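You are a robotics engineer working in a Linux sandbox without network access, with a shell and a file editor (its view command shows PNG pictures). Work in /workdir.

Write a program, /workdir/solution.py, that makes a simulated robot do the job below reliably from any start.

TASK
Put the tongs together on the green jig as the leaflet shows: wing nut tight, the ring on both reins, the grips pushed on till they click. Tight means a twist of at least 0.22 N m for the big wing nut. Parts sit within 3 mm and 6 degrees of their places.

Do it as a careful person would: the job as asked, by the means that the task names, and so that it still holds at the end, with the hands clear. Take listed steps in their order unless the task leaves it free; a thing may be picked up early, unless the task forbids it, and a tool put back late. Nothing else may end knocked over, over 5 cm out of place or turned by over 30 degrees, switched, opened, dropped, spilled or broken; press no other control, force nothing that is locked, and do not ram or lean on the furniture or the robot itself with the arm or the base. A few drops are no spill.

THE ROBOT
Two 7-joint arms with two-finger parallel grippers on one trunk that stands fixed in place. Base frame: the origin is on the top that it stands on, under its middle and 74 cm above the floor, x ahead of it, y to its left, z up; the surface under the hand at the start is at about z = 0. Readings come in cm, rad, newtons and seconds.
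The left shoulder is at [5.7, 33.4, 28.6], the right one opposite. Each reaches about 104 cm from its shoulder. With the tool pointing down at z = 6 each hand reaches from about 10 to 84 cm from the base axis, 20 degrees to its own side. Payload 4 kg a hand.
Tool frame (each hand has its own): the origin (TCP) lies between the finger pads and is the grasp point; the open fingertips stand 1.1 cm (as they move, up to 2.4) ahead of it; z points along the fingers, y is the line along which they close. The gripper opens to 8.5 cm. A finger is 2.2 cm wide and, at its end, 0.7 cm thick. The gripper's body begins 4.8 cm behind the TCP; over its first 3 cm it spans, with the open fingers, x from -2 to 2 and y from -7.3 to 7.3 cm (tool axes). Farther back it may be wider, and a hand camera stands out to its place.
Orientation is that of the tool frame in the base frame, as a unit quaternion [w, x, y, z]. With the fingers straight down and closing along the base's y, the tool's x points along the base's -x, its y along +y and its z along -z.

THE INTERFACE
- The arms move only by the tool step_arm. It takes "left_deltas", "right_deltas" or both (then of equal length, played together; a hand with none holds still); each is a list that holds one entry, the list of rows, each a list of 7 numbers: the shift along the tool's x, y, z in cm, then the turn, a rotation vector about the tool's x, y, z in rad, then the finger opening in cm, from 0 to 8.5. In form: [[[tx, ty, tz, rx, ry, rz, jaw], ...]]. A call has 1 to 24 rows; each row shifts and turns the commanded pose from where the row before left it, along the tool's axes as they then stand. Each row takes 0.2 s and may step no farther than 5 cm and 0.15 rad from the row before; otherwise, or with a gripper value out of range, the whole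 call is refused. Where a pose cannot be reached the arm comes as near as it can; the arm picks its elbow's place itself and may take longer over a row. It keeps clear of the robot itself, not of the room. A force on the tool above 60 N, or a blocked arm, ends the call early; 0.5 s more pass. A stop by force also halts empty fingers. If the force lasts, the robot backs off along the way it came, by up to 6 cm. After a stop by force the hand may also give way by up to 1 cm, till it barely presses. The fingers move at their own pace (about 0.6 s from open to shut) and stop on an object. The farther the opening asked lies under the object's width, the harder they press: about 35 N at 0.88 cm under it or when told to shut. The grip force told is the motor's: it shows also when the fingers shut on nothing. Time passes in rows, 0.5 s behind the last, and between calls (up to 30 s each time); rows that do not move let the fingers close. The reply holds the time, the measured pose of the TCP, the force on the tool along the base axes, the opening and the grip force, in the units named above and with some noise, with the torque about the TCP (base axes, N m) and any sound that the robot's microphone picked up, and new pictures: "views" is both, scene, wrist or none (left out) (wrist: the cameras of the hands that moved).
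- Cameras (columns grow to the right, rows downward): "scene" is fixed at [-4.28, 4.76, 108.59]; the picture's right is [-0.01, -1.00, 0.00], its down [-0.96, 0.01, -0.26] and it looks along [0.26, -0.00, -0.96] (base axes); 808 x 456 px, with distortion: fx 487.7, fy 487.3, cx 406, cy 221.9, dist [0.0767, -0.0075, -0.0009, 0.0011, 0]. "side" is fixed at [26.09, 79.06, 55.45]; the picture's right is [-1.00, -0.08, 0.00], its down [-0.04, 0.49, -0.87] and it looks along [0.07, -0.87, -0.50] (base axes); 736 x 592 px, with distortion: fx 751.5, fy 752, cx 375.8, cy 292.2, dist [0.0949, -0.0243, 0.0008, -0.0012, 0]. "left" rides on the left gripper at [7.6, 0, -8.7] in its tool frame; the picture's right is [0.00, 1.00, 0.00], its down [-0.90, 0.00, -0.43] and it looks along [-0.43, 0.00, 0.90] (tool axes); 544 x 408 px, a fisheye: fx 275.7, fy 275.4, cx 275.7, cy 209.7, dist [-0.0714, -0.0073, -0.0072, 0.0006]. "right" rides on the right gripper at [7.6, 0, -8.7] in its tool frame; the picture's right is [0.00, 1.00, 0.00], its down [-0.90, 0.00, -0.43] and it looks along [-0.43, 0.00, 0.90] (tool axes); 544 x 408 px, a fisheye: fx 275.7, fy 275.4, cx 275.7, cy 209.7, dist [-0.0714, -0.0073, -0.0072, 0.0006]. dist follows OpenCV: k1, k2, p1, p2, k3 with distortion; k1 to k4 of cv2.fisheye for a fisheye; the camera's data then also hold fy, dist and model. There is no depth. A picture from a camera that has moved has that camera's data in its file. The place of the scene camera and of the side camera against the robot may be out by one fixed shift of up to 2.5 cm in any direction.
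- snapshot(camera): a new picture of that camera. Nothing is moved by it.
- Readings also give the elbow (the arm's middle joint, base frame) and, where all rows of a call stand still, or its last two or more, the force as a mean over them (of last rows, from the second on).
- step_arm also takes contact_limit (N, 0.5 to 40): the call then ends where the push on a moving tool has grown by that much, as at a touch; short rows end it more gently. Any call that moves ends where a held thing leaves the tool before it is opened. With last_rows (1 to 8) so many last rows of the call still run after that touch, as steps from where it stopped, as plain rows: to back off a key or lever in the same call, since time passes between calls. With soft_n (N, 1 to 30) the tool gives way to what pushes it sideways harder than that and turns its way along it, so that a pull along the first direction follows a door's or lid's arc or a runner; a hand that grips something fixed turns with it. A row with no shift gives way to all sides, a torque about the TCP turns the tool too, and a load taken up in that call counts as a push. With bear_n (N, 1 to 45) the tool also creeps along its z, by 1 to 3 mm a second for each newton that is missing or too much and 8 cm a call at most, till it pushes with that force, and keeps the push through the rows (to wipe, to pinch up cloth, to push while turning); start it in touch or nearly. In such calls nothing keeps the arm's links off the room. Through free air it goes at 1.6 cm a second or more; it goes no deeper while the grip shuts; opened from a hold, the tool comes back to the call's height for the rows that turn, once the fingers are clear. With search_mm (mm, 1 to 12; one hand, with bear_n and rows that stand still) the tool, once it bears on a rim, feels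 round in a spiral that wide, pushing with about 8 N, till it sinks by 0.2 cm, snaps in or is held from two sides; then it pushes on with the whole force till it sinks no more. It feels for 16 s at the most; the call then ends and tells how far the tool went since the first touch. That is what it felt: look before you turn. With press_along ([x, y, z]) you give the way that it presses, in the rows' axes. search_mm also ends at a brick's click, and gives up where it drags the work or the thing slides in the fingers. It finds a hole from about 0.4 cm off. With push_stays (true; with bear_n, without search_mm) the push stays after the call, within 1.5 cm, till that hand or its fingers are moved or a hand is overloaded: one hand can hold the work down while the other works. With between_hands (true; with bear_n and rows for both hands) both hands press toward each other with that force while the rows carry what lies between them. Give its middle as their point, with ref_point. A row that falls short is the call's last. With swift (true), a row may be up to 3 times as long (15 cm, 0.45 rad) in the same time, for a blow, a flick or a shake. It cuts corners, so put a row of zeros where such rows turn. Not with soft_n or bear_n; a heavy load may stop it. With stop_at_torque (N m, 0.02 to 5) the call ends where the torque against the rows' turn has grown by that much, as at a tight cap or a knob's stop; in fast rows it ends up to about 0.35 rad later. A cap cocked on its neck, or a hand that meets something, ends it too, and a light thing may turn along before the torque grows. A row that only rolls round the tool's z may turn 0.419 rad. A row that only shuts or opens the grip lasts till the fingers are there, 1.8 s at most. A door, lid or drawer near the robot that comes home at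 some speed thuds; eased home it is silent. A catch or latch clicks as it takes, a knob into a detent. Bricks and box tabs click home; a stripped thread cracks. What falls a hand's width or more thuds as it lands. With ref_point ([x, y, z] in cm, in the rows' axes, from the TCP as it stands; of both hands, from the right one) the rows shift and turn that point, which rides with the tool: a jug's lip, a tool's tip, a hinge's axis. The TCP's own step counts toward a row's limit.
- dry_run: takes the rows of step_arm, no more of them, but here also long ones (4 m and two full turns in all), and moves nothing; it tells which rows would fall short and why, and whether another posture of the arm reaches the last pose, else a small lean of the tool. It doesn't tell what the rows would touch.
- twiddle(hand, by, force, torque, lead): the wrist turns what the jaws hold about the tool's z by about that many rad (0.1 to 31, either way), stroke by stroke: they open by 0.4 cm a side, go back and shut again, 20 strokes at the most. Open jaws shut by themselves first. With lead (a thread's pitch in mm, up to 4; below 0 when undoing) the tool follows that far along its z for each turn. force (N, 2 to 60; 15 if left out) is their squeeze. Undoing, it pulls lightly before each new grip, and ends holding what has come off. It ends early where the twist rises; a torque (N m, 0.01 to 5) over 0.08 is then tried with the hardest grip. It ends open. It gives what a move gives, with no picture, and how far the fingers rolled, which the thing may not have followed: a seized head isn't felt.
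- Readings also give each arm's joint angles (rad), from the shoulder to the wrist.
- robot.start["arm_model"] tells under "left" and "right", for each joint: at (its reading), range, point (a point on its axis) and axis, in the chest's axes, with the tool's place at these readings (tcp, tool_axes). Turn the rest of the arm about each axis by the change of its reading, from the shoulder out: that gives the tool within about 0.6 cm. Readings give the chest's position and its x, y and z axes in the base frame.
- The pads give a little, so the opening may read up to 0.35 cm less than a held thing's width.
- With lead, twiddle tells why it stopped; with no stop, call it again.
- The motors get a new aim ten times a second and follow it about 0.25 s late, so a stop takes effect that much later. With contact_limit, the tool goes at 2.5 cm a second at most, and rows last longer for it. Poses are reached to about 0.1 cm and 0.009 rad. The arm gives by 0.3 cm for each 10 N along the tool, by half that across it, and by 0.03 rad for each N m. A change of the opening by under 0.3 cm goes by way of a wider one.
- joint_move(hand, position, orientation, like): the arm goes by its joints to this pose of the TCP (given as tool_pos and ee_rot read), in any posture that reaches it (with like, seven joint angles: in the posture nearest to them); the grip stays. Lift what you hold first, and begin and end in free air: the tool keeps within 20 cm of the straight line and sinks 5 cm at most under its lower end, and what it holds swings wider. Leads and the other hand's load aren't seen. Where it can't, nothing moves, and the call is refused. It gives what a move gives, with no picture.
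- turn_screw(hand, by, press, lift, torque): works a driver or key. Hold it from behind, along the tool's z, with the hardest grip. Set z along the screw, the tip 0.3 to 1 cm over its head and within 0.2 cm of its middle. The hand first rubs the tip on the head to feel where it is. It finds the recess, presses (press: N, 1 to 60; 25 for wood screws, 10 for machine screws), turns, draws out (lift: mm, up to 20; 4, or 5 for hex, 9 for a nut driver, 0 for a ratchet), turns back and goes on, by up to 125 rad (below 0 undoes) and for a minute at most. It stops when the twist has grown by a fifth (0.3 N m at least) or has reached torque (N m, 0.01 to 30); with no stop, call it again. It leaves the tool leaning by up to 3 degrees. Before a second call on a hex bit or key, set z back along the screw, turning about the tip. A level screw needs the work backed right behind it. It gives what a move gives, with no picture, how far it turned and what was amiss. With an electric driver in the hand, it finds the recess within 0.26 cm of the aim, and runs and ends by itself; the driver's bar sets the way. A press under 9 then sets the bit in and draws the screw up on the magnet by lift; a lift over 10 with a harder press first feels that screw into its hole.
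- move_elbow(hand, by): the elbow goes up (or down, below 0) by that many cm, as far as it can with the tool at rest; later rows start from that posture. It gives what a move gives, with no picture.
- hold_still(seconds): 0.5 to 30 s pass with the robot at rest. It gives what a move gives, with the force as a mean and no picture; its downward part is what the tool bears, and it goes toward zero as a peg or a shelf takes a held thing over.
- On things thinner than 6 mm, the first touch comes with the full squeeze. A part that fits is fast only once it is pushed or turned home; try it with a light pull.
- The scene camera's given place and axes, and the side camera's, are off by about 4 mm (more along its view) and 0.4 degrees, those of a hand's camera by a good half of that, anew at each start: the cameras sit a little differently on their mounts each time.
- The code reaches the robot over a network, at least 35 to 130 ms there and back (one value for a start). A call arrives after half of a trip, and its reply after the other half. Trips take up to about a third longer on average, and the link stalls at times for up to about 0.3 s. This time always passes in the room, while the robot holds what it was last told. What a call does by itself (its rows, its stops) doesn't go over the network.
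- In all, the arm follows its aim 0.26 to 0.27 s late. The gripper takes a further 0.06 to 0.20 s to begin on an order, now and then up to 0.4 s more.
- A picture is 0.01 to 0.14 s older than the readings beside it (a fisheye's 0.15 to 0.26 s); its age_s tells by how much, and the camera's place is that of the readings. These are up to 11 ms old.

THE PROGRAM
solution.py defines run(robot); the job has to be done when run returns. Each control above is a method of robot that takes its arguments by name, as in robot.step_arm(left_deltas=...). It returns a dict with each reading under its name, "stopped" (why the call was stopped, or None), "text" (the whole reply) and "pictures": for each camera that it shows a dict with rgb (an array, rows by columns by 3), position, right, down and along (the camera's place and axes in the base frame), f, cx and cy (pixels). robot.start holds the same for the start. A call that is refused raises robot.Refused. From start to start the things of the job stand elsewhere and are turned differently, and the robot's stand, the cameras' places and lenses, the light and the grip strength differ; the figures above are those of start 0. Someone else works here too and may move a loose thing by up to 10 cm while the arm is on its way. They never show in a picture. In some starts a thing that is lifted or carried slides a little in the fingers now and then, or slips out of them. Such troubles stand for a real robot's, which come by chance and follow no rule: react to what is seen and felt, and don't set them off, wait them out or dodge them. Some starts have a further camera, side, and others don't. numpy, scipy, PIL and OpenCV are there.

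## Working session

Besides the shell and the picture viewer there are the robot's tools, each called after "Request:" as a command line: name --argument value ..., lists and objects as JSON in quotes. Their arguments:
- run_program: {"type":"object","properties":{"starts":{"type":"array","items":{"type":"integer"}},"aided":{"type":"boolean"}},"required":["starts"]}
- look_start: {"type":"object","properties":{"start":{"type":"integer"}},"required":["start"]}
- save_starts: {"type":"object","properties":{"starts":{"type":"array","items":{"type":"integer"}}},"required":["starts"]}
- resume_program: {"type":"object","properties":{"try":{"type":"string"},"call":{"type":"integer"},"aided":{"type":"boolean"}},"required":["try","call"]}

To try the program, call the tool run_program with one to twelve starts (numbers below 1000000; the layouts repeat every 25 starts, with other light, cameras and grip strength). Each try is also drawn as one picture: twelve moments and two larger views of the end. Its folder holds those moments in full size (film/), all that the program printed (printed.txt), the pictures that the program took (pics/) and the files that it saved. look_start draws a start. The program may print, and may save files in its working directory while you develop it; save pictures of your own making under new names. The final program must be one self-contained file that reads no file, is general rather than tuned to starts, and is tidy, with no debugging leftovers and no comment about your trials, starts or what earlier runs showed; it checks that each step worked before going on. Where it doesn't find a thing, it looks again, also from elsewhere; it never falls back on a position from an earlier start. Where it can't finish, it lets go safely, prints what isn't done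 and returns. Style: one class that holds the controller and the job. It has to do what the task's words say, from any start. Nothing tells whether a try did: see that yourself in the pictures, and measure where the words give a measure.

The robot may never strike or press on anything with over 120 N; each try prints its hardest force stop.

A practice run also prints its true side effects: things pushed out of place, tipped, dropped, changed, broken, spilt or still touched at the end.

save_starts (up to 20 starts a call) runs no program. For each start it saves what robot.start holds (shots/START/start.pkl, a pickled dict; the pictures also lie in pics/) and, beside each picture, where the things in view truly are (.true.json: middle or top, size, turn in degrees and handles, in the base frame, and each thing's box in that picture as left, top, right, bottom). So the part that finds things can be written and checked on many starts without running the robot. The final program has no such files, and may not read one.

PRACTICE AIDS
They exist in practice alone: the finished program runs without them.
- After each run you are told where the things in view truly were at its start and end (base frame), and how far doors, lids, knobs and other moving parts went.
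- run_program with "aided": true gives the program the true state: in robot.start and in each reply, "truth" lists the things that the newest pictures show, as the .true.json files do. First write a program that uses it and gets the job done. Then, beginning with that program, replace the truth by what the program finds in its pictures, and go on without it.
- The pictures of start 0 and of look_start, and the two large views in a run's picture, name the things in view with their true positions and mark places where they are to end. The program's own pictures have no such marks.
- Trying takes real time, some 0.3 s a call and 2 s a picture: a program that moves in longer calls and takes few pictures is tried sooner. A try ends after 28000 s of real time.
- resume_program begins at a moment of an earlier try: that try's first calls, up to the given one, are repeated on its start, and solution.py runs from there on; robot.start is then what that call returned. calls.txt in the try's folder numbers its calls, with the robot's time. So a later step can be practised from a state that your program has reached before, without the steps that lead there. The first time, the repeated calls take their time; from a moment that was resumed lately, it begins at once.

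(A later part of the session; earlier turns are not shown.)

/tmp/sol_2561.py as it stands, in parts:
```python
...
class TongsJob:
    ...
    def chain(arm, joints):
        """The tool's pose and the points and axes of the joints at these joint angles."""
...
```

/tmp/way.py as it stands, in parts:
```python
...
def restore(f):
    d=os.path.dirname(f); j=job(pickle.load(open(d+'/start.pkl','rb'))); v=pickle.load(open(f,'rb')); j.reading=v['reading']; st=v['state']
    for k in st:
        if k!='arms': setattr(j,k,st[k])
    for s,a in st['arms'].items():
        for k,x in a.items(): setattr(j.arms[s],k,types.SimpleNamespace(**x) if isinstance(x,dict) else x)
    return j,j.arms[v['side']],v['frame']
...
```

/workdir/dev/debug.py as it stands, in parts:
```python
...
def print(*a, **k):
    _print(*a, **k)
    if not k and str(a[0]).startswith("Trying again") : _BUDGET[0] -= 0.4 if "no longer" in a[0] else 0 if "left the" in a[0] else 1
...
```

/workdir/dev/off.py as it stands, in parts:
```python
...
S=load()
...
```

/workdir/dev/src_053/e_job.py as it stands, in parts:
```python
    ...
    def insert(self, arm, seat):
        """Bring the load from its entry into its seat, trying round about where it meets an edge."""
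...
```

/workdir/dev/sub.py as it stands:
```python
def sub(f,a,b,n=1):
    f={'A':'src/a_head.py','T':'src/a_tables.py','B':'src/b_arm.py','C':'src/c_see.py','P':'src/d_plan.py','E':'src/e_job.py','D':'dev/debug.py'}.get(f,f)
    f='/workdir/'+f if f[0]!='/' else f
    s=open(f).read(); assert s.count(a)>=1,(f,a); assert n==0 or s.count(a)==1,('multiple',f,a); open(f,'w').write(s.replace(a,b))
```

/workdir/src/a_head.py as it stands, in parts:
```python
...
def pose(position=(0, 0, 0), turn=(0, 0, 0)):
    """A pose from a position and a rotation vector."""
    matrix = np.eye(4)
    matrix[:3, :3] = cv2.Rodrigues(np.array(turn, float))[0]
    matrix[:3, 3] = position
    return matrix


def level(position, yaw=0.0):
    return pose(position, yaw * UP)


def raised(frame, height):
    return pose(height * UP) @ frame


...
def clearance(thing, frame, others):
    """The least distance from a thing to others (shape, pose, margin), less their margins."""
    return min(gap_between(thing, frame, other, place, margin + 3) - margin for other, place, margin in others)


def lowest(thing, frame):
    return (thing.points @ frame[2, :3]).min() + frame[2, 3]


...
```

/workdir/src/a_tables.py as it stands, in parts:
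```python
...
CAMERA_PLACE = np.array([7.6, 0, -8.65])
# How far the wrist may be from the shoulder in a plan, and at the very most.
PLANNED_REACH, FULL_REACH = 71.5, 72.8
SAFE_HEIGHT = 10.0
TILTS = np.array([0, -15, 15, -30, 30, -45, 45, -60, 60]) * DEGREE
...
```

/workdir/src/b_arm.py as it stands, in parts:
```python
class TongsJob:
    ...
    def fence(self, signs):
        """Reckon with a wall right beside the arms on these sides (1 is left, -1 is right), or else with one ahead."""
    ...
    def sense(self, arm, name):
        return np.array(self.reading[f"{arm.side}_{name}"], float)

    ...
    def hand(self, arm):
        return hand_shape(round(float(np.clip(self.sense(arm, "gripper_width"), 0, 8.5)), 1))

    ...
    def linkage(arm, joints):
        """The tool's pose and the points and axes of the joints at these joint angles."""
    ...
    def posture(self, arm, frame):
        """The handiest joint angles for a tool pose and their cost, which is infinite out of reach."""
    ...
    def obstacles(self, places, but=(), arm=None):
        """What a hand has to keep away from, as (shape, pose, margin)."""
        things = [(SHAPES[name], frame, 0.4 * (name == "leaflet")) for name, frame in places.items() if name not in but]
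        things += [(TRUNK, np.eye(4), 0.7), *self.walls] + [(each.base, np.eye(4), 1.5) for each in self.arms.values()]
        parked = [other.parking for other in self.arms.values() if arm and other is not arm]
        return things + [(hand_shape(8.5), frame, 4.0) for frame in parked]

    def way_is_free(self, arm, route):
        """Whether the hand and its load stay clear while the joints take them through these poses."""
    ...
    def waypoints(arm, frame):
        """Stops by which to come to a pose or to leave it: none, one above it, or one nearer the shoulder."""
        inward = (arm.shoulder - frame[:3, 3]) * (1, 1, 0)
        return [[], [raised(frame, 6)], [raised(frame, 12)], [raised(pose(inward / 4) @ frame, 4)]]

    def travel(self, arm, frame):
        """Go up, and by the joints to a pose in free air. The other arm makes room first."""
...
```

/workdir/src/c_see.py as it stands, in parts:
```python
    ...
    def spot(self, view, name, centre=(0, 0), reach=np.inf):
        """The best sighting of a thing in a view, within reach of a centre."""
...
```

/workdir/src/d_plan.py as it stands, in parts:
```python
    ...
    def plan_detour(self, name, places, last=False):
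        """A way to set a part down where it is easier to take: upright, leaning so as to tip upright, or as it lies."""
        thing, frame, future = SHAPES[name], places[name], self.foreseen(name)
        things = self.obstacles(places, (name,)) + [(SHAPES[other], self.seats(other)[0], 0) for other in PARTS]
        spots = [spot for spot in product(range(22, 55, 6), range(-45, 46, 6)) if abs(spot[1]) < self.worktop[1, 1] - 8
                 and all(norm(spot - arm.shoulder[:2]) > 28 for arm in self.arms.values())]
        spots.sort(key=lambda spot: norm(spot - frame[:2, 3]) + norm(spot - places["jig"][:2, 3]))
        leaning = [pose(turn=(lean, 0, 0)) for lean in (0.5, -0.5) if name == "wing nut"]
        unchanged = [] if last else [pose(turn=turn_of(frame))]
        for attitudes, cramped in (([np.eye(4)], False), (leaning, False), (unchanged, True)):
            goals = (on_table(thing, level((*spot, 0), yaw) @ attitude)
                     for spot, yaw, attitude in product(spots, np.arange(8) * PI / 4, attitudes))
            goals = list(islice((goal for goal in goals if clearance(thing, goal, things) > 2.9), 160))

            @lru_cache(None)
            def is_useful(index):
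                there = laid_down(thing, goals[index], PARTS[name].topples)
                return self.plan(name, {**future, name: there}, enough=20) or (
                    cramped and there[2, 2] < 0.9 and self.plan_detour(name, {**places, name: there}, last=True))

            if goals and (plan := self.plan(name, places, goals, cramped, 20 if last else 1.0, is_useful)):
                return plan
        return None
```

Request:
run_program --starts '[140,141,142,143,144,145,146,147,148,149,168]' --aided true

```text
start 140: the program ran to its end; ended at 1014 s after 382 calls; force stops 0; side effects: none; picture: runs/059_start140/film.png
truly, at the start (base frame, cm): pivot bolt middle [32.3, -10.3, 2.2], turned -74.0 degrees; grooved tong half middle [18.3, -0.2, 2.6], turned -134.0 degrees; brass washer middle [42.7, 41.1, 2.3], turned -68.0 degrees; grooved tong half middle [23.9, 0.1, 2.6], turned 109.0 degrees; steel washer middle [44.9, 35.5, 2.3], turned -68.0 degrees; rein ring middle [17.9, 32.7, 1.0], turned -61.0 degrees; big wing nut middle [52.8, -42.0, 1.1], turned 28.0 degrees; wooden grip middle [23.4, -21.9, 1.1], turned -52.0 degrees; wooden grip middle [43.0, -32.3, 1.1], turned -99.0 degrees; leaflet middle [61.7, 5.4, 13.3], turned -81.0 degrees; peg board middle [43.8, 38.3, 1.4], turned -68.0 degrees; tong rest middle [21.0, 1.6, 1.1], turned -87.0 degrees
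truly, at the end (base frame, cm): pivot bolt middle [34.5, 9.0, 5.5], turned -94.0 degrees; grooved tong half middle [33.9, 0.8, 5.1], turned -46.0 degrees; brass washer middle [34.5, 8.9, 5.0], turned -69.0 degrees; grooved tong half middle [35.0, 0.8, 5.1], turned 132.0 degrees; steel washer middle [34.6, 9.0, 6.2], turned -69.0 degrees; rein ring middle [34.4, -8.1, 4.9], turned -88.0 degrees; big wing nut middle [34.5, 9.0, 7.4], turned -32.0 degrees; wooden grip middle [36.8, -15.1, 5.1], turned 12.0 degrees; wooden grip middle [32.1, -15.1, 5.1], turned -174.0 degrees; peg board middle [43.8, 38.3, 1.4], turned -68.0 degrees
The wing nut is tight at 0.51 N m.
Trying again: the left hand has no free way.
Trying again: the left hand has no free way.
Trying again: the first grip has left the fingers.
The tongs are put together.

start 141: the program ran to its end; ended at 738 s after 301 calls; force stops 0; side effects: none; picture: runs/059_start141/film.png
truly, at the start (base frame, cm): pivot bolt middle [28.3, 11.7, 2.2], turned 151.0 degrees; grooved tong half middle [22.3, -13.1, 2.6], turned -135.0 degrees; brass washer middle [49.1, 33.8, 2.3], turned -114.0 degrees; grooved tong half middle [27.9, -12.9, 2.6], turned 108.0 degrees; steel washer middle [46.7, 28.3, 2.3], turned -114.0 degrees; rein ring middle [52.5, 13.0, 1.0], turned 171.0 degrees; big wing nut middle [53.0, 5.6, 1.1], turned 64.0 degrees; wooden grip middle [22.6, -37.3, 1.1], turned -122.0 degrees; wooden grip middle [36.9, -38.6, 1.1], turned -101.0 degrees; peg board middle [47.9, 31.1, 1.4], turned -114.0 degrees; leaflet middle [67.7, -1.0, 13.3], turned -92.0 degrees; tong rest middle [25.0, -11.4, 1.1], turned -88.0 degrees
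truly, at the end (base frame, cm): pivot bolt middle [39.5, 4.0, 5.5], turned 176.0 degrees; grooved tong half middle [38.9, -4.1, 5.1], turned -44.0 degrees; brass washer middle [39.6, 4.0, 5.0], turned -114.0 degrees; grooved tong half middle [40.1, -4.2, 5.1], turned 137.0 degrees; steel washer middle [39.5, 4.0, 6.2], turned -127.0 degrees; rein ring middle [39.4, -13.2, 4.9], turned -90.0 degrees; big wing nut middle [39.5, 4.0, 7.4], turned 110.0 degrees; wooden grip middle [37.1, -20.0, 5.1], turned -53.0 degrees; wooden grip middle [41.7, -20.1, 5.1], turned -28.0 degrees; peg board middle [47.9, 31.1, 1.4], turned -114.0 degrees; tong rest middle [25.0, -11.4, 1.1], turned -88.0 degrees
The wing nut is tight at 0.66 N m.
Trying again: the second grip is no longer where it was.
The tongs are put together.

start 142: the program ran to its end; ended at 914 s after 328 calls; force stops 0; side effects: none; picture: runs/059_start142/film.png
truly, at the start (base frame, cm): pivot bolt middle [41.6, 41.4, 2.2], turned -152.0 degrees; grooved tong half middle [12.9, -7.5, 2.6], turned -139.0 degrees; brass washer middle [41.9, 26.1, 2.3], turned -75.0 degrees; grooved tong half middle [18.5, -7.7, 2.6], turned 104.0 degrees; steel washer middle [43.5, 20.3, 2.3], turned -75.0 degrees; rein ring middle [15.9, 16.5, 1.0], turned -20.0 degrees; big wing nut middle [44.8, -17.0, 1.1], turned 79.0 degrees; wooden grip middle [31.1, -44.0, 1.1], turned -90.0 degrees; wooden grip middle [22.9, -34.6, 1.1], turned -94.0 degrees; peg board middle [42.7, 23.2, 1.4], turned -75.0 degrees; leaflet middle [61.5, -0.6, 13.3], turned -84.0 degrees; tong rest middle [15.7, -5.9, 1.1], turned -92.0 degrees
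truly, at the end (base frame, cm): pivot bolt middle [34.5, 4.0, 5.5], turned 176.0 degrees; grooved tong half middle [33.9, -4.1, 5.1], turned -45.0 degrees; brass washer middle [34.5, 4.0, 5.0], turned -75.0 degrees; grooved tong half middle [35.1, -4.1, 5.1], turned 134.0 degrees; steel washer middle [34.5, 4.1, 6.2], turned -77.0 degrees; rein ring middle [34.5, -13.1, 4.9], turned -90.0 degrees; big wing nut middle [34.5, 4.0, 7.4], turned 55.0 degrees; wooden grip middle [32.1, -20.0, 5.1], turned -4.0 degrees; wooden grip middle [36.7, -20.1, 5.1], turned -164.0 degrees; peg board middle [42.7, 23.2, 1.4], turned -75.0 degrees
Trying again: the wing nut is no longer where it was.
The wing nut is tight at 0.51 N m.
The tongs are put together.

start 143: the program ran to its end; ended at 826 s after 314 calls; force stops 0; side effects: none; picture: runs/059_start143/film.png
truly, at the start (base frame, cm): pivot bolt middle [45.8, 5.5, 2.2], turned 5.0 degrees; grooved tong half middle [59.4, -21.4, 2.6], turned -21.0 degrees; brass washer middle [21.3, -5.0, 2.3], turned -24.0 degrees; grooved tong half middle [56.9, -16.4, 2.6], turned -138.0 degrees; steel washer middle [26.8, -7.5, 2.3], turned -24.0 degrees; rein ring middle [16.7, 9.6, 1.0], turned -113.0 degrees; big wing nut middle [64.3, 7.6, 1.1], turned -105.0 degrees; wooden grip middle [92.9, -14.7, 1.1], turned -28.0 degrees; wooden grip middle [82.6, 4.4, 1.1], turned -11.0 degrees; leaflet middle [51.7, 26.3, 13.3], turned 1.0 degrees; tong rest middle [56.7, -19.6, 1.1], turned 26.0 degrees; peg board middle [24.0, -6.3, 1.4], turned -24.0 degrees
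truly, at the end (base frame, cm): pivot bolt middle [46.0, -0.5, 5.5], turned -4.0 degrees; grooved tong half middle [54.1, -1.1, 5.1], turned 47.0 degrees; brass washer middle [45.9, -0.5, 5.0], turned -30.0 degrees; grooved tong half middle [54.1, 0.1, 5.1], turned -132.0 degrees; steel washer middle [45.9, -0.5, 6.2], turned -31.0 degrees; rein ring middle [63.0, -0.5, 4.9], turned 180.0 degrees; big wing nut middle [46.0, -0.5, 7.4], turned -125.0 degrees; wooden grip middle [70.0, -2.9, 5.1], turned -77.0 degrees; wooden grip middle [70.0, 1.7, 5.1], turned 10.0 degrees; leaflet middle [51.7, 26.3, 13.3], turned 1.0 degrees; tong rest middle [56.7, -19.6, 1.1], turned 26.0 degrees
The wing nut is tight at 0.54 N m.
The tongs are put together.

start 144: the program ran to its end; ended at 825 s after 308 calls; force stops 0; side effects: none; picture: runs/059_start144/film.png
truly, at the start (base frame, cm): pivot bolt middle [41.4, 40.0, 2.2], turned 50.0 degrees; grooved tong half middle [22.9, 0.7, 2.6], turned -157.0 degrees; brass washer middle [25.8, 28.5, 2.3], turned -93.0 degrees; grooved tong half middle [28.2, 2.4, 2.6], turned 27.0 degrees; steel washer middle [25.5, 22.5, 2.3], turned -93.0 degrees; rein ring middle [48.4, 14.6, 1.0], turned -113.0 degrees; big wing nut middle [31.8, -23.1, 1.1], turned 130.0 degrees; wooden grip middle [24.7, -28.1, 1.1], turned -92.0 degrees; wooden grip middle [29.4, -39.0, 1.1], turned -125.0 degrees; leaflet middle [67.6, 3.8, 13.3], turned -83.0 degrees; peg board middle [25.6, 25.5, 1.4], turned -93.0 degrees; tong rest middle [25.1, 3.2, 1.1], turned -73.0 degrees
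truly, at the end (base frame, cm): pivot bolt middle [39.5, 4.0, 5.5], turned 86.0 degrees; grooved tong half middle [38.9, -4.1, 5.1], turned -46.0 degrees; brass washer middle [39.5, 4.0, 5.0], turned -74.0 degrees; grooved tong half middle [40.1, -4.1, 5.1], turned 134.0 degrees; steel washer middle [39.5, 4.1, 6.2], turned -88.0 degrees; rein ring middle [39.6, -13.2, 4.9], turned -90.0 degrees; big wing nut middle [39.5, 4.0, 7.4], turned 92.0 degrees; wooden grip middle [41.8, -20.0, 5.1], turned -4.0 degrees; wooden grip middle [37.2, -20.0, 5.1], turned -166.0 degrees; peg board middle [25.6, 25.5, 1.4], turned -93.0 degrees
The wing nut is tight at 0.50 N m.
The tongs are put together.

start 145: the program ran to its end; ended at 782 s after 304 calls; force stops 0; side effects: none; picture: runs/059_start145/film.png
truly, at the start (base frame, cm): pivot bolt middle [18.5, 16.1, 2.2], turned 115.0 degrees; grooved tong half middle [21.2, -6.6, 2.6], turned -146.0 degrees; brass washer middle [31.5, 32.8, 2.3], turned -61.0 degrees; grooved tong half middle [26.7, -7.5, 2.6], turned 96.0 degrees; steel washer middle [34.4, 27.6, 2.3], turned -61.0 degrees; rein ring middle [45.4, 15.2, 1.0], turned -46.0 degrees; big wing nut middle [33.9, -30.9, 1.1], turned -91.0 degrees; wooden grip middle [22.5, -33.8, 1.1], turned -90.0 degrees; wooden grip middle [38.8, -44.8, 1.1], turned -56.0 degrees; peg board middle [33.0, 30.2, 1.4], turned -61.0 degrees; leaflet middle [64.8, -6.5, 13.3], turned -83.0 degrees; tong rest middle [24.2, -5.4, 1.1], turned -99.0 degrees
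truly, at the end (base frame, cm): pivot bolt middle [39.5, 4.0, 5.5], turned 86.0 degrees; grooved tong half middle [38.9, -4.1, 5.1], turned -44.0 degrees; brass washer middle [39.5, 4.0, 5.0], turned -61.0 degrees; grooved tong half middle [40.1, -4.2, 5.1], turned 136.0 degrees; steel washer middle [39.5, 4.0, 6.2], turned -60.0 degrees; rein ring middle [39.4, -13.2, 4.9], turned -90.0 degrees; big wing nut middle [39.5, 4.0, 7.4], turned -126.0 degrees; wooden grip middle [41.8, -20.1, 5.1], turned -157.0 degrees; wooden grip middle [37.1, -20.0, 5.1], turned -3.0 degrees; peg board middle [33.0, 30.2, 1.4], turned -61.0 degrees
Trying again: the wing nut is no longer where it was.
The wing nut is tight at 0.54 N m.
The tongs are put together.

start 146: the program ran to its end; ended at 842 s after 329 calls; force stops 0; side effects: none; picture: runs/059_start146/film.png
truly, at the start (base frame, cm): pivot bolt middle [28.4, 20.1, 2.2], turned -172.0 degrees; grooved tong half middle [14.1, -9.2, 2.6], turned -139.0 degrees; brass washer middle [35.7, 19.0, 2.3], turned -79.0 degrees; grooved tong half middle [19.6, -9.4, 2.6], turned 103.0 degrees; steel washer middle [36.8, 13.1, 2.3], turned -79.0 degrees; rein ring middle [37.8, 32.7, 1.0], turned -165.0 degrees; big wing nut middle [33.6, -25.2, 1.1], turned 39.0 degrees; wooden grip middle [25.2, -48.2, 1.1], turned -112.0 degrees; wooden grip middle [40.7, -44.3, 1.1], turned -109.0 degrees; leaflet middle [60.6, -10.5, 13.3], turned -100.0 degrees; peg board middle [36.3, 16.1, 1.4], turned -79.0 degrees; tong rest middle [16.9, -7.7, 1.1], turned -92.0 degrees
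truly, at the end (base frame, cm): pivot bolt middle [34.5, -1.0, 5.5], turned 176.0 degrees; grooved tong half middle [33.9, -9.1, 5.1], turned -45.0 degrees; brass washer middle [34.5, -1.0, 5.0], turned -80.0 degrees; grooved tong half middle [35.1, -9.2, 5.1], turned 135.0 degrees; steel washer middle [34.5, -1.0, 6.2], turned -83.0 degrees; rein ring middle [34.5, -18.1, 4.9], turned -90.0 degrees; big wing nut middle [34.5, -1.0, 7.4], turned 56.0 degrees; wooden grip middle [32.1, -25.1, 5.1], turned -36.0 degrees; wooden grip middle [36.8, -25.1, 5.1], turned -177.0 degrees; peg board middle [36.3, 16.1, 1.4], turned -79.0 degrees
The wing nut is tight at 0.52 N m.
The tongs are put together.

start 147: the program ran to its end; ended at 884 s after 328 calls; force stops 0; side effects: none; picture: runs/059_start147/film.png
truly, at the start (base frame, cm): pivot bolt middle [27.0, 17.6, 2.2], turned 59.0 degrees; grooved tong half middle [18.1, -3.3, 2.6], turned -124.0 degrees; brass washer middle [21.8, 24.1, 2.3], turned -91.0 degrees; grooved tong half middle [23.5, -2.1, 2.6], turned 118.0 degrees; steel washer middle [21.7, 18.1, 2.3], turned -91.0 degrees; rein ring middle [51.5, 32.7, 1.0], turned -8.0 degrees; big wing nut middle [40.8, -30.7, 1.1], turned -174.0 degrees; wooden grip middle [22.2, -34.3, 1.1], turned -108.0 degrees; wooden grip middle [31.7, -39.1, 1.1], turned -70.0 degrees; leaflet middle [55.0, 2.3, 13.3], turned -71.0 degrees; tong rest middle [20.4, -1.1, 1.1], turned -78.0 degrees; peg board middle [21.7, 21.1, 1.4], turned -91.0 degrees
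truly, at the end (base frame, cm): pivot bolt middle [34.5, 9.0, 5.5], turned 86.0 degrees; grooved tong half middle [33.9, 0.9, 5.1], turned -43.0 degrees; brass washer middle [34.5, 9.0, 5.0], turned -90.0 degrees; grooved tong half middle [35.0, 0.9, 5.1], turned 137.0 degrees; steel washer middle [34.6, 9.0, 6.2], turned -89.0 degrees; rein ring middle [34.5, -8.2, 4.9], turned -90.0 degrees; big wing nut middle [34.5, 9.0, 7.4], turned -93.0 degrees; wooden grip middle [32.1, -15.0, 5.1], turned -2.0 degrees; wooden grip middle [36.7, -15.1, 5.1], turned -3.0 degrees; peg board middle [21.7, 21.1, 1.4], turned -91.0 degrees
Trying again: the wing nut has left the fingers.
The wing nut is tight at 0.52 N m.
The tongs are put together.

start 148: the program ran to its end; ended at 766 s after 296 calls; force stops 0; side effects: none; picture: runs/059_start148/film.png
truly, at the start (base frame, cm): pivot bolt middle [25.1, 36.9, 2.2], turned -46.0 degrees; grooved tong half middle [16.0, 7.2, 2.6], turned -111.0 degrees; brass washer middle [34.0, 29.2, 2.3], turned -85.0 degrees; grooved tong half middle [21.1, 9.6, 2.6], turned 131.0 degrees; steel washer middle [34.5, 23.2, 2.3], turned -85.0 degrees; rein ring middle [39.6, 39.3, 1.0], turned 142.0 degrees; big wing nut middle [42.3, -19.8, 1.1], turned -69.0 degrees; wooden grip middle [23.2, -30.6, 1.1], turned -102.0 degrees; wooden grip middle [31.9, -33.9, 1.1], turned -81.0 degrees; leaflet middle [61.8, -0.2, 13.3], turned -106.0 degrees; peg board middle [34.3, 26.2, 1.4], turned -85.0 degrees; tong rest middle [17.8, 9.9, 1.1], turned -65.0 degrees
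truly, at the end (base frame, cm): pivot bolt middle [34.5, 9.0, 5.5], turned -94.0 degrees; grooved tong half middle [33.9, 0.9, 5.1], turned -43.0 degrees; brass washer middle [34.5, 9.0, 5.0], turned -91.0 degrees; grooved tong half middle [35.0, 0.9, 5.1], turned 137.0 degrees; steel washer middle [34.5, 9.1, 6.2], turned -93.0 degrees; rein ring middle [34.5, -8.1, 4.9], turned 90.0 degrees; big wing nut middle [34.5, 9.0, 7.4], turned -94.0 degrees; wooden grip middle [36.7, -15.0, 5.1], turned -141.0 degrees; wooden grip middle [32.1, -15.0, 5.1], turned -87.0 degrees; peg board middle [34.3, 26.2, 1.4], turned -85.0 degrees
The wing nut is tight at 0.47 N m.
The tongs are put together.

start 149: the program ran to its end; ended at 888 s after 343 calls; force stops 0; side effects: none; picture: runs/059_start149/film.png
truly, at the start (base frame, cm): pivot bolt middle [31.2, 20.9, 2.2], turned 158.0 degrees; grooved tong half middle [20.1, -4.5, 2.6], turned -161.0 degrees; brass washer middle [36.6, 33.9, 2.3], turned -62.0 degrees; grooved tong half middle [25.2, -6.7, 2.6], turned 81.0 degrees; steel washer middle [39.4, 28.6, 2.3], turned -62.0 degrees; rein ring middle [49.8, 2.8, 1.0], turned -160.0 degrees; big wing nut middle [26.3, -36.8, 1.1], turned 172.0 degrees; wooden grip middle [32.5, -30.9, 1.1], turned -101.0 degrees; wooden grip middle [40.3, -33.2, 1.1], turned -116.0 degrees; peg board middle [38.0, 31.2, 1.4], turned -62.0 degrees; leaflet middle [67.7, -6.1, 13.3], turned -92.0 degrees; tong rest middle [23.3, -4.1, 1.1], turned -114.0 degrees
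truly, at the end (base frame, cm): pivot bolt middle [39.5, 4.0, 5.5], turned 176.0 degrees; grooved tong half middle [38.9, -4.1, 5.1], turned -44.0 degrees; brass washer middle [39.6, 4.0, 5.0], turned -45.0 degrees; grooved tong half middle [40.1, -4.1, 5.1], turned 137.0 degrees; steel washer middle [39.5, 4.0, 6.2], turned -59.0 degrees; rein ring middle [39.5, -13.1, 4.9], turned -90.0 degrees; big wing nut middle [39.5, 4.0, 7.4], turned -16.0 degrees; wooden grip middle [37.1, -20.0, 5.1], turned -177.0 degrees; wooden grip middle [41.7, -20.1, 5.1], turned 180.0 degrees; peg board middle [38.0, 31.2, 1.4], turned -62.0 degrees
Trying again: the wing nut has left the fingers.
The wing nut is tight at 0.48 N m.
Trying again: the first grip has left the fingers.
The tongs are put together.

start 168: the program ran to its end; ended at 1161 s after 410 calls; force stops 0; side effects: none; picture: runs/059_start168/film.png
truly, at the start (base frame, cm): pivot bolt middle [45.8, 5.5, 2.2], turned 5.0 degrees; grooved tong half middle [59.4, -21.4, 2.6], turned -21.0 degrees; brass washer middle [21.3, -5.0, 2.3], turned -24.0 degrees; grooved tong half middle [56.9, -16.4, 2.6], turned -138.0 degrees; steel washer middle [26.8, -7.5, 2.3], turned -24.0 degrees; rein ring middle [16.7, 9.6, 1.0], turned -113.0 degrees; big wing nut middle [64.3, 7.6, 1.1], turned -105.0 degrees; wooden grip middle [92.9, -14.7, 1.1], turned -28.0 degrees; wooden grip middle [82.6, 4.4, 1.1], turned -11.0 degrees; leaflet middle [51.7, 26.3, 13.3], turned 1.0 degrees; tong rest middle [56.7, -19.6, 1.1], turned 26.0 degrees; peg board middle [24.0, -6.3, 1.4], turned -24.0 degrees
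truly, at the end (base frame, cm): pivot bolt middle [46.0, -0.5, 5.5], turned -4.0 degrees; grooved tong half middle [54.1, -1.1, 5.1], turned 46.0 degrees; brass washer middle [46.0, -0.6, 5.0], turned -22.0 degrees; grooved tong half middle [54.1, 0.1, 5.1], turned -135.0 degrees; steel washer middle [46.0, -0.5, 6.2], turned -15.0 degrees; rein ring middle [63.1, -0.6, 4.9], turned 180.0 degrees; big wing nut middle [46.0, -0.5, 7.4], turned 117.0 degrees; wooden grip middle [70.0, -2.9, 5.1], turned -101.0 degrees; wooden grip middle [70.0, 1.8, 5.1], turned -73.0 degrees; leaflet middle [51.7, 26.3, 13.3], turned 1.0 degrees; tong rest middle [56.7, -19.6, 1.1], turned 26.0 degrees
Trying again: the second grip has left the fingers.
Trying again: the wing nut is no longer where it was.
The wing nut is tight at 0.48 N m.
Trying again: the second grip has left the fingers.
Trying again: the second grip has left the fingers.
The tongs are put together.
```

```bash
cd /workdir; grep -v elbow runs/059_start140/log.txt | grep -E "PICK|NOWAY|REFUSED|SETBACK" | cut -c1-230 | tail -22; echo; grep -v elbow runs/059_start168/log.txt | grep -E -B4 "SETBACK.*left the" | cut -c1-220; grep PICK runs/059_start168/log.txt | grep grip | cut -c1-200; grep -c REFUSED runs/059*/log.txt
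```

```text
 PICK upper half right cost 2.1 open 2.7 out [-0.  0.]  grasp [4.30 1.56 1.53|0.0 0.0 16.0] goal [0.00 0.00 5.08|0.0 0.0 -0.0]
 PICK steel washer left cost 1.0 open 3.8 out [ 0. -0.]  grasp [0.00 0.00 2.06|0.0 0.0 90.0] goal [0.00 0.00 6.05|0.0 0.0 90.0]
 PICK wing nut right cost 1.5 open 3.2 out [-0. -0.]  grasp [0.00 -0.00 2.54|0.0 0.0 0.0] goal [0.00 0.00 7.20|0.0 0.0 120.0]
 PICK ring left cost 8.8 open 7.4 out [-0.  0.]  grasp [-0.33 0.00 1.18|0.0 45.0 180.0] goal [17.10 -0.00 5.05|0.0 0.0 -0.0]
REFUSED it found no way there; nothing moved
REFUSED it found no way there; nothing moved
REFUSED it found no way there; nothing moved
REFUSED it found no way there; nothing moved
NOWAY left [34.45 -16.41 12.50|180.0 -42.4 -90.6] from [18.06 32.48 12.46|180.0 -45.0 118.2] [-0.    0.87 -1.07  2.31  0.64  1.38  2.54] to [ 0.52  0.67 -0.37  1.98 -1.6   0.29  2.35]
SETBACK RuntimeError('the left hand has no free way')
 PICK ring left cost 9.9 open 7.4 out [-0.  0.]  grasp [-0.69 0.00 1.54|0.0 45.0 180.0] goal [17.10 -0.00 5.05|0.0 0.0 -0.0]
REFUSED it found no way there; nothing moved
REFUSED it found no way there; nothing moved
REFUSED it found no way there; nothing moved
NOWAY left [34.45 -16.04 12.73|179.9 -43.2 -90.5] from [18.24 32.14 12.50|-180.0 -45.0 118.1] [ 0.01  0.87 -1.07  2.3   0.63  1.39  2.54] to [ 0.51  0.67 -0.37  2.   -1.65  0.31  2.41]
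SETBACK RuntimeError('the left hand has no free way')
 PICK ring right cost 11.0 open 7.4 out [ 0. -0.]  grasp [-0.69 -0.00 1.54|0.0 -45.0 -0.0] goal [17.10 -0.00 5.05|0.0 0.0 180.0]
 PICK ring right cost 0.7 open 8.1 out [-0. -0.]  grasp [0.00 0.00 1.07|0.0 0.0 -0.0] goal [17.10 -0.00 5.05|0.0 0.0 180.0]
 PICK first grip left cost 1.1 open 3.7 out [ 0. -0.]  grasp [-0.00 0.00 1.62|0.0 0.0 180.0] goal [24.08 2.32 5.08|0.0 0.0 -0.0]
SETBACK RuntimeError('the first grip has left the fingers')
 PICK first grip right cost 1.1 open 3.7 out [-0.  0.]  grasp [-0.00 0.00 1.62|-0.0 -0.0 -0.0] goal [24.08 2.32 5.08|0.0 0.0 -0.0]
 PICK second grip right cost 0.6 open 3.7 out [-0. -0.]  grasp [0.00 -0.00 1.62|0.0 0.0 180.0] goal [24.08 -2.32 5.08|0.0 0.0 -0.0]

  HOLD v20 second grip [-0.56 0.00 1.61|180.0 -60.0 -0.0] SAME q [0.82] T (array([-0.63, -0.  ,  1.54]), 90)
   #43 r join  [-9.97 -19.51 29.99|0.1 0.0 179.8] e [ 0.01 -0.01 -0.01] F [ 0.4 -0.2  0.9] Tz -0.02 w 2.21 g22 held [-10.53 -19.51 28.38|-0.2 60.0 -0.4] 
   #45 r step2  [-5.94 -33.30 12.83|-0.1 59.0 -90.3] e [-0.01  0.    0.  ] F [-0.3 -0.6  0. ] Tz 0.0 w 2.93 g0  
   #45 r join  [-5.94 -33.30 12.83|-0.1 59.0 -90.3] e [0.04 0.31 0.44] F [-0.3 -0.6  0. ] Tz 0.0 w 2.93 g0  
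SETBACK RuntimeError('the second grip has left the fingers')
--
   #345 r step2  [-10.08 -39.13 12.85|-0.0 -14.8 133.6] e [-0.07  0.13  0.15] F [-0.1 -0.5 -0.1] Tz -0.02 w 2.2 g22 held [-10.18 -39.02 11.25|-0.0 0.2 133.6] 
  HOLD v80 second grip [0.26 0.02 1.56|179.9 -15.3 -179.7] CHANGED [-0.00 0.02 0.02|0.0 0.3 -0.3] q [ 0.68  0.67  0.67  0.15  0.14  0.68  0.68  0.25  0.08  0.26  0.26  0.15  0.09  0.26  0.65  0.46  0.13 -0.04] T (array([
   #347 r step2  [11.01 -32.09 12.66|-0.2 -15.4 -136.6] e [-0.06 -0.27  0.12] F [ 0.4 -0.2 -0.4] Tz 0.0 w 2.98 g0  
   #347 r join  [11.01 -32.09 12.66|-0.2 -15.4 -136.6] e [-17.91 -29.75  -0.02] F [ 0.4 -0.2 -0.4] Tz 0.0 w 2.98 g0  
SETBACK RuntimeError('the second grip has left the fingers')
--
   #357 r step2  [19.81 -37.57 2.73|0.1 -15.0 -166.6] e [ 0.01 -0.01 -0.  ] F [-0.7 -0.3  0.1] Tz -0.02 w 2.22 g22  
   #358 r step4  [19.91 -37.47 4.29|0.1 -14.9 -166.6] e [0.11 0.09 0.06] F [ 0.7 -0.4 -1.3] Tz 0.01 w 2.22 g21 held [18.58 -37.79 2.66|0.1 0.1 -166.6] 
   #360 r step2  [19.72 -37.54 12.77|0.1 -14.9 -166.6] e [-0.08  0.02  0.04] F [-0.4 -0.1  0.6] Tz 0.0 w 2.92 g0  
   #360 r step6  [19.72 -37.54 12.77|0.1 -14.9 -166.6] e [-0.08  0.02  0.04] F [-0.4 -0.1  0.6] Tz 0.0 w 2.92 g0  
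SETBACK RuntimeError('the second grip has left the fingers')
 PICK second grip right cost 9.5 open 3.7 out [ 0. -0.]  grasp [-1.10 0.00 1.33|0.0 60.0 180.0] goal [-5.98 -32.50 1.10|0.0 0.0 90.0]
 PICK first grip right cost 6.4 open 3.7 out [ 0. -0.]  grasp [-0.72 0.00 1.57|0.0 45.0 180.0] goal [24.08 2.32 5.08|0.0 0.0 -0.0]
 PICK second grip right cost 3.8 open 3.7 out [ 0. -0.]  grasp [-0.17 0.00 1.63|-0.0 -15.0 -0.0] goal [24.08 -2.32 5.08|0.0 0.0 -0.0]
 PICK second grip right cost 5.3 open 3.7 out [0. 0.]  grasp [-1.37 0.00 1.63|-0.0 -15.0 -0.0] goal [24.08 -2.32 5.08|0.0 0.0 -0.0]
 PICK second grip right cost 1.8 open 3.7 out [0. 0.]  grasp [0.00 0.00 1.62|0.0 0.0 -0.0] goal [-5.98 -32.50 1.10|0.0 0.0 -135.0]
 PICK second grip right cost 4.4 open 3.7 out [0. 0.]  grasp [-0.36 0.00 1.67|-0.0 -30.0 -0.0] goal [24.08 -2.32 5.08|0.0 0.0 -0.0]
runs/059_start140/log.txt:7
runs/059_start141/log.txt:0
runs/059_start142/log.txt:0
runs/059_start143/log.txt:0
runs/059_start144/log.txt:0
runs/059_start145/log.txt:0
runs/059_start146/log.txt:0
runs/059_start147/log.txt:0
runs/059_start148/log.txt:0
runs/059_start149/log.txt:0
runs/059_start168/log.txt:0
```

```bash
cd /workdir; grep -v elbow runs/059_start140/log.txt | grep -m1 -B16 -A8 NOWAY | cut -c1-200; cat > /tmp/w2.py <<'E'
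import sys,glob; sys.path.insert(0,'/workdir/dev'); sys.path.insert(0,'/tmp')
from off import *
from way import restore
from itertools import product,chain
f=sorted(glob.glob('/workdir/runs/059_start140/way*.pkl'))[0]
j,arm,frame=restore(f); j.fence(())
hub=S.level((36,20*arm.sign,30),S.PI)@S.FLIP
things=[(t,fr,m/2) for t,fr,m in j.obstacles(j.places,arm=arm)]; names=list(j.places)+['trunk','wall','baseR','baseL','parked']
for route in sorted(([*chain(*s),frame] for s in product(j.waypoints(arm,arm.aim),([],[hub]),j.waypoints(arm,frame))),key=len)[:20]:
    st=[j.sense(arm,'joint angles')]+[j.posture(arm,s).joints for s in route]
    if any(x is None for x in st): print([s[:3,3].round() for s in route],'none'); continue
    w=[]
    for a,b in zip(st,st[1:]):
        for q in np.linspace(a,b,30):
            T=j.linkage(arm,q)[0]; c=[S.clearance(j.hand(arm),T,[t]) for t in things]; k=int(np.argmin(c))
            w.append((c[k],names[k],T[:3,3].round())); w.append((S.lowest(j.hand(arm),T)-6.6,'low',T[:3,3].round()))
    print([s[:3,3].round() for s in route],j.way_is_free(arm,route),min(w,key=lambda x:x[0]))
E
python3 /tmp/w2.py | sed 's/array//g; s/np.float64//'
```

```text
  fit v52 ring [-23.78 -16.60 0.97|0.0 0.0 -151.8] d [-0.04 -0.06 0.00|0.0 0.0 -0.9] q0.71 seen0.94 T[-23.7  -16.59   1.  ] y29 t0
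   #234 l step1  [-23.51 -16.35 4.98|-0.3 44.9 27.9] e [0.08 0.03 0.03] F [ 0.5 -0.5 -0.8] Tz 0.01 w 7.42 g0  
   #235 l step9 cont=5 [-23.50 -16.42 2.24|-0.2 45.0 28.1] e [0.01 0.02 0.09] F [ 0.2  0.5 -0.3] Tz -0.01 w 7.42 g0  
   #236 l step2  [-23.51 -16.43 2.15|-0.1 44.9 28.0] e [ 0.    0.03 -0.  ] F [0.1 0.4 1.2] Tz -0.02 w 6.59 g35  
   #237 l step3  [-23.60 -16.44 3.66|-0.3 44.9 27.9] e [-0.01  0.12  0.01] F [ 1.2 -0.1 -1. ] Tz -0.03 w 6.59 g35 held [-23.87 -16.59 2.48|0.2 0.1 -151.9] 
   #238 l step6  [-23.48 -16.37 12.50|-0.2 44.9 28.1] e [0.06 0.   0.04] F [ 0.1  0.8 -1.4] Tz 0.0 w 6.59 g35 held [-23.75 -16.52 11.32|0.1 0.1 -151.7] 
   #239 l step2  [-23.50 -16.38 12.48|-0.2 44.9 28.1] e [0.05 0.02 0.02] F [-0.8  0.6 -1. ] Tz -0.02 w 6.59 g35 held [-23.77 -16.53 11.30|0.1 0.1 -151.7] 
  HOLD v53 ring [-0.59 0.01 1.10|-179.5 -42.4 -0.7] CHANGED [0.05 -0.01 -0.01|-0.0 -2.6 0.5] q [0.68 0.63 0.63 0.63 0.63 0.64 0.64 0.66 0.69 0.65 0.61 0.68 0.7 ] T (array([-0.61,  0.05,  1.06]), 0)
   #240 l join  [-23.50 -16.38 12.48|-0.2 44.9 28.1] e [-17.89  12.5  -17.52] F [-0.8  0.6 -1. ] Tz -0.02 w 6.59 g35 held [-23.82 -16.55 11.29|0.1 -2.5 -151.2] 
REFUSED it found no way there; nothing moved
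   #241 l join  [-23.50 -16.38 12.48|-0.2 44.9 28.1] e [-17.89  12.5  -17.52] F [-0.8  0.6 -1. ] Tz -0.02 w 6.59 g35 held [-23.82 -16.55 11.29|0.1 -2.5 -151.2] 
REFUSED it found no way there; nothing moved
   #242 l join  [-23.50 -16.38 12.48|-0.2 44.9 28.1] e [-17.89  12.5  -17.52] F [-0.8  0.6 -1. ] Tz -0.02 w 6.59 g35 held [-23.82 -16.55 11.29|0.1 -2.5 -151.2] 
REFUSED it found no way there; nothing moved
   #243 l join  [-23.50 -16.38 12.48|-0.2 44.9 28.1] e [-17.89  12.5  -17.52] F [-0.8  0.6 -1. ] Tz -0.02 w 6.59 g35 held [-23.82 -16.55 11.29|0.1 -2.5 -151.2] 
REFUSED it found no way there; nothing moved
NOWAY left [34.45 -16.41 12.50|180.0 -42.4 -90.6] from [18.06 32.48 12.46|180.0 -45.0 118.2] [-0.    0.87 -1.07  2.31  0.64  1.38  2.54] to [ 0.52  0.67 -0.37  1.98 -1.6   0.29  2.35]
SETBACK RuntimeError('the left hand has no free way')
   #244 l join  [-23.51 -16.39 12.47|-0.2 42.4 27.5] e [ 0.07  0.01 -0.03] F [-0.3 -0.3 -0.6] Tz 0.01 w 6.59 g35 held [-23.79 -16.53 11.26|0.2 -0.0 -151.8] 
   #245 l step18 cont=6 [-23.60 -16.44 3.68|0.2 42.3 27.8] e [0.02 0.1  0.  ] F [-0.4  0.2 -0.8] Tz 0.01 w 6.59 g34 held [-23.88 -16.57 2.47|-0.1 0.1 -151.9] 
   #246 l step2  [-23.60 -16.43 3.69|0.1 42.2 27.7] e [0.03 0.1  0.01] F [-0.3 -0.2 -0.5] Tz 0.02 w 6.59 g35 held [-23.87 -16.56 2.48|-0.1 0.2 -151.8] 
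  HOLD v54 ring [-0.59 0.01 1.10|-179.5 -42.4 -0.7] SAME q [0.76] T (array([-0.61, -0.05,  1.05]), 3)
   #247 l step1  [-23.60 -16.43 3.69|0.1 42.2 27.7] e [0.03 0.1  0.01] F [-0.3 -0.1 -1.6] Tz 0.03 w 6.59 g34 held [-23.87 -16.56 2.48|-0.1 0.2 -151.8] 
   #248 l step10 cont=3 [-23.50 -16.48 2.21|0.1 42.2 27.7] e [-0.02  0.    0.53] F [-0.1  0.1  0.3] Tz -0.01 w 6.59 g35 held [-23.77 -16.61 1.00|-0.0 0.1 -151.8] the force on the tool changed by as mu
   #249 l step2  [-23.50 -16.48 2.21|0.1 42.2 27.7] e [0. 0. 0.] F [ 0.1 -0.1  0.4] Tz -0.01 w 7.45 g0  
[([ 34., -16.,  13.])] False ((-0.7358784895045041), 'baseL', ([14., 30., 13.]))
[([ 34., -16.,  19.]), ([ 34., -16.,  13.])] False ((-0.05428831382968902), 'baseL', ([17., 31., 13.]))
[([ 34., -16.,  25.]), ([ 34., -16.,  13.])] False ((0.3369811375618914), 'baseL', ([17., 31., 12.]))
[([27., -4., 17.]), ([ 34., -16.,  13.])] False ((-2.65866793924173), 'low', ([22., 19.,  6.]))
[([36., 20., 30.]), ([ 34., -16.,  13.])] True ((0.7655389528483163), 'baseL', ([18., 33., 12.]))
[([18., 32., 18.]), ([ 34., -16.,  13.])] False ((-0.7992642769708098), 'baseL', ([16., 31., 18.]))
[([18., 32., 24.]), ([ 34., -16.,  13.])] False ((-0.2580394947835849), 'baseL', ([18., 34., 14.]))
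[([15., 33., 16.]), ([ 34., -16.,  13.])] False ((-2.9701678294178713), 'baseL', ([13., 31., 17.]))
[([36., 20., 30.]), ([ 34., -16.,  19.]), ([ 34., -16.,  13.])] True ((0.7655389528483163), 'baseL', ([18., 33., 12.]))
[([36., 20., 30.]), ([ 34., -16.,  25.]), ([ 34., -16.,  13.])] True ((0.7655389528483163), 'baseL', ([18., 33., 12.]))
[([36., 20., 30.]), ([27., -4., 17.]), ([ 34., -16.,  13.])] True ((0.7655389528483163), 'baseL', ([18., 33., 12.]))
[([18., 32., 18.]), ([ 34., -16.,  19.]), ([ 34., -16.,  13.])] False ((-0.4575570840619747), 'baseL', ([17., 31., 18.]))
[([18., 32., 18.]), ([ 34., -16.,  25.]), ([ 34., -16.,  13.])] False ((-0.06344747280797147), 'baseL', ([17., 31., 18.]))
[([18., 32., 18.]), ([27., -4., 17.]), ([ 34., -16.,  13.])] False ((0.2947917971170151), 'low', ([25., 11.,  9.]))
[([18., 32., 18.]), ([36., 20., 30.]), ([ 34., -16.,  13.])] False ((0.5172018707305495), 'baseL', ([18., 32., 18.]))
[([18., 32., 24.]), ([ 34., -16.,  19.]), ([ 34., -16.,  13.])] False ((-0.2580394947835849), 'baseL', ([18., 34., 14.]))
[([18., 32., 24.]), ([ 34., -16.,  25.]), ([ 34., -16.,  13.])] False ((-0.2580394947835849), 'baseL', ([18., 34., 14.]))
[([18., 32., 24.]), ([27., -4., 17.]), ([ 34., -16.,  13.])] False ((-1.7740470383840208), 'low', ([33., 15.,  7.]))
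[([18., 32., 24.]), ([36., 20., 30.]), ([ 34., -16.,  13.])] False ((-0.2580394947835849), 'baseL', ([18., 34., 14.]))
[([15., 33., 16.]), ([ 34., -16.,  19.]), ([ 34., -16.,  13.])] False ((-2.5328391315653747), 'baseL', ([14., 31., 16.]))
```

```bash
cd /workdir; export PYTHONPATH=dev:$PYTHONPATH; python3 - <<'E'
from sub import sub
sub('B','''        """Stops by which to come to a pose or to leave it: none, one above it, or one nearer the shoulder."""
        inward = (arm.shoulder - frame[:3, 3]) * (1, 1, 0)
        return [[], [raised(frame, 6)], [raised(frame, 12)], [raised(pose(inward / 4) @ frame, 4)]]
''','''        """Stops by which to come to a pose or to leave it: none, one above it, or one at an easier reach."""
        outward = (frame[:3, 3] - arm.shoulder) * (1, 1, 0)
        easier = pose(outward * (EASY_REACH / norm(outward) - 1) / 2) @ frame
        return [[], [raised(frame, 6)], [raised(frame, 12)], [raised(easier, 4)]]
''')
sub('T','''# How far the wrist may be from the shoulder in a plan, and at the very most.
PLANNED_REACH, FULL_REACH = 71.5, 72.8
''','''# How far the wrist is from the shoulder at ease, at most in a plan, and at the very most.
EASY_REACH, PLANNED_REACH, FULL_REACH = 36.0, 71.5, 72.8
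''')
sub('P','''        spots = [spot for spot in product(range(22, 55, 6), range(-45, 46, 6)) if abs(spot[1]) < self.worktop[1, 1] - 8
                 and all(norm(spot - arm.shoulder[:2]) > 28 for arm in self.arms.values())]
''','''        spots = [spot for spot in product(range(22, 71, 6), range(-45, 46, 6))
                 if (np.abs(spot) < self.worktop[1] - (22, 10)).all()
                 and all(norm(spot - arm.shoulder[:2]) > 28 for arm in self.arms.values())]
''')
E
cat > /tmp/w3.py <<'E'
import sys,glob; sys.path.insert(0,'/workdir/dev'); sys.path.insert(0,'/tmp')
from off import *
from way import restore
for f in sorted(glob.glob('/workdir/runs/05[6-9]*/way*.pkl')):
    j,arm,frame=restore(f); a=round(j.places['jig'][0,0]); j.fence([a] if a else []); j.park=lambda a:0; j.rise=lambda a:0; R=[]
    j.swing=lambda a,s:R.append(s[:3,3].round().tolist()) or s[2,3]!=30
    try: j.travel(arm,frame); print(f[-24:],R)
    except RuntimeError as e: print(f,e,R)
E
python3 /tmp/w3.py; python3 dev/nominal.py own "[18,0]"; timeout 400 python3 dev/nominal.py left "[0,2,5,7,14,20,23,24]"
```

```text
s/056_start20/way247.pkl [[19.0, -18.0, 17.0], [23.0, -34.0, 13.0]]
s/056_start20/way250.pkl [[19.0, -17.0, 17.0], [23.0, -32.0, 13.0]]
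s/056_start23/way288.pkl [[19.0, -16.0, 16.0], [23.0, -31.0, 12.0]]
s/056_start23/way291.pkl [[20.0, -16.0, 16.0], [23.0, -29.0, 12.0]]
/058_start118/way269.pkl [[16.0, 9.0, 18.0], [16.0, 9.0, 12.0]]
s/058_start43/way314.pkl [[75.0, 2.0, 13.0]]
s/058_start43/way334.pkl [[75.0, 2.0, 13.0]]
/workdir/runs/059_start140/way243.pkl the left hand has no free way [[36.0, 20.0, 30.0], [36.0, 20.0, 30.0], [36.0, 20.0, 30.0], [36.0, 20.0, 30.0]]
/workdir/runs/059_start140/way268.pkl the left hand has no free way [[36.0, 20.0, 30.0], [36.0, 20.0, 30.0], [36.0, 20.0, 30.0], [36.0, 20.0, 30.0]]
0 own ASIDE:wing nut(r 3) bol:r1 low:r1 bra:l1 upp:r2 ste:l1 win:r1 rin:r4 fir:r1 sec:r1 9s
18 own ASIDE:first grip(r 10) bol:r1 low:r2 bra:r1 upp:r3 ste:r1 win:l6 rin:r4 fir:r4 sec:r7 27s
2 left ASIDE:wing nut(r 4) bol:r1 low:r1 bra:r1 upp:r2 ste:r1 win:r3 rin:r6 fir:r6 sec:r7 14s
0 left ASIDE:second grip(lR 15) bol:r1 low:r1 bra:r1 upp:r3 ste:r1 win:r1 rin:l10 fir:l12 sec:l12 70s
7 left ASIDE:wing nut(r 4) bol:r2 low:r1 bra:r1 upp:r3 ste:r1 win:r3 rin:r4 fir:r7 sec:r5 19s
14 left ASIDE:wing nut(r 4) ASIDE:ring(r 3) bol:r1 low:r2 bra:r1 upp:r3 ste:r1 win:r3 rin:r3 fir:r4 sec:l14 17s
20 left ASIDE:wing nut(r 5) bol:r1 low:r1 bra:r1 upp:r2 ste:r1 win:l7 rin:r7 fir:r5 sec:r8 19s
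5 left ASIDE:wing nut(rR 13) bol:r3 low:r2 bra:r1 upp:r3 ste:r1 win:l11 rin:r3 fir:r6 sec:r7 118s
23 left ASIDE:wing nut(r 5) bol:r2 low:r2 bra:r1 upp:r3 ste:r1 win:r2 rin:r4 fir:r6 sec:r7 22s
24 left ASIDE:wing nut(r 6) bol:r1 low:r1 bra:r1 upp:r2 ste:r1 win:r3 rin:r3 fir:r5 sec:r10 14s
```

```bash
cd /workdir; sed -i 's/,key=len)\[:20\]:/,key=len):/' /tmp/w2.py; cat >> /tmp/w2.py <<'E'
print(j.sense(arm,'joint angles'),j.posture(arm,arm.aim)); print(j.posture(arm,j.waypoints(arm,arm.aim)[3][0]))
E
python3 /tmp/w2.py | sed 's/array//g; s/np.float64//' | grep -E '^\[\(\[30|name' | cut -c1-220
```

```text
[([30., 32., 16.]), ([ 34., -16.,  13.])] False ((-2.1764253198800425), 'low', ([28., -1.,  7.]))
[([30., 32., 16.]), ([ 34., -16.,  19.]), ([ 34., -16.,  13.])] False ((-0.8439418680161239), 'low', ([29., 12.,  9.]))
[([30., 32., 16.]), ([ 34., -16.,  25.]), ([ 34., -16.,  13.])] False ((-0.23321863863911485), 'wing nut', ([31., 14., 10.]))
[([30., 32., 16.]), ([29., -7., 17.]), ([ 34., -16.,  13.])] False ((-0.349193157698811), 'low', ([24., 15., 10.]))
[([30., 32., 16.]), ([36., 20., 30.]), ([ 34., -16.,  13.])] False ((0.2379856884228584), 'baseL', ([18., 33., 13.]))
[([30., 32., 16.]), ([36., 20., 30.]), ([ 34., -16.,  19.]), ([ 34., -16.,  13.])] False ((0.2379856884228584), 'baseL', ([18., 33., 13.]))
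[([30., 32., 16.]), ([36., 20., 30.]), ([ 34., -16.,  25.]), ([ 34., -16.,  13.])] False ((0.2379856884228584), 'baseL', ([18., 33., 13.]))
[([30., 32., 16.]), ([36., 20., 30.]), ([29., -7., 17.]), ([ 34., -16.,  13.])] False ((0.2379856884228584), 'baseL', ([18., 33., 13.]))
[-0.    0.87 -1.07  2.31  0.64  1.38  2.54] namespace(joints=([ 0.01,  0.86, -1.05,  2.31,  0.63,  1.37,  2.55]), cost=(0.5))
namespace(joints=([ 0.87,  0.59,  0.48,  2.  ,  0.23,  1.25, -2.58]), cost=(0.6674250899246514))
```

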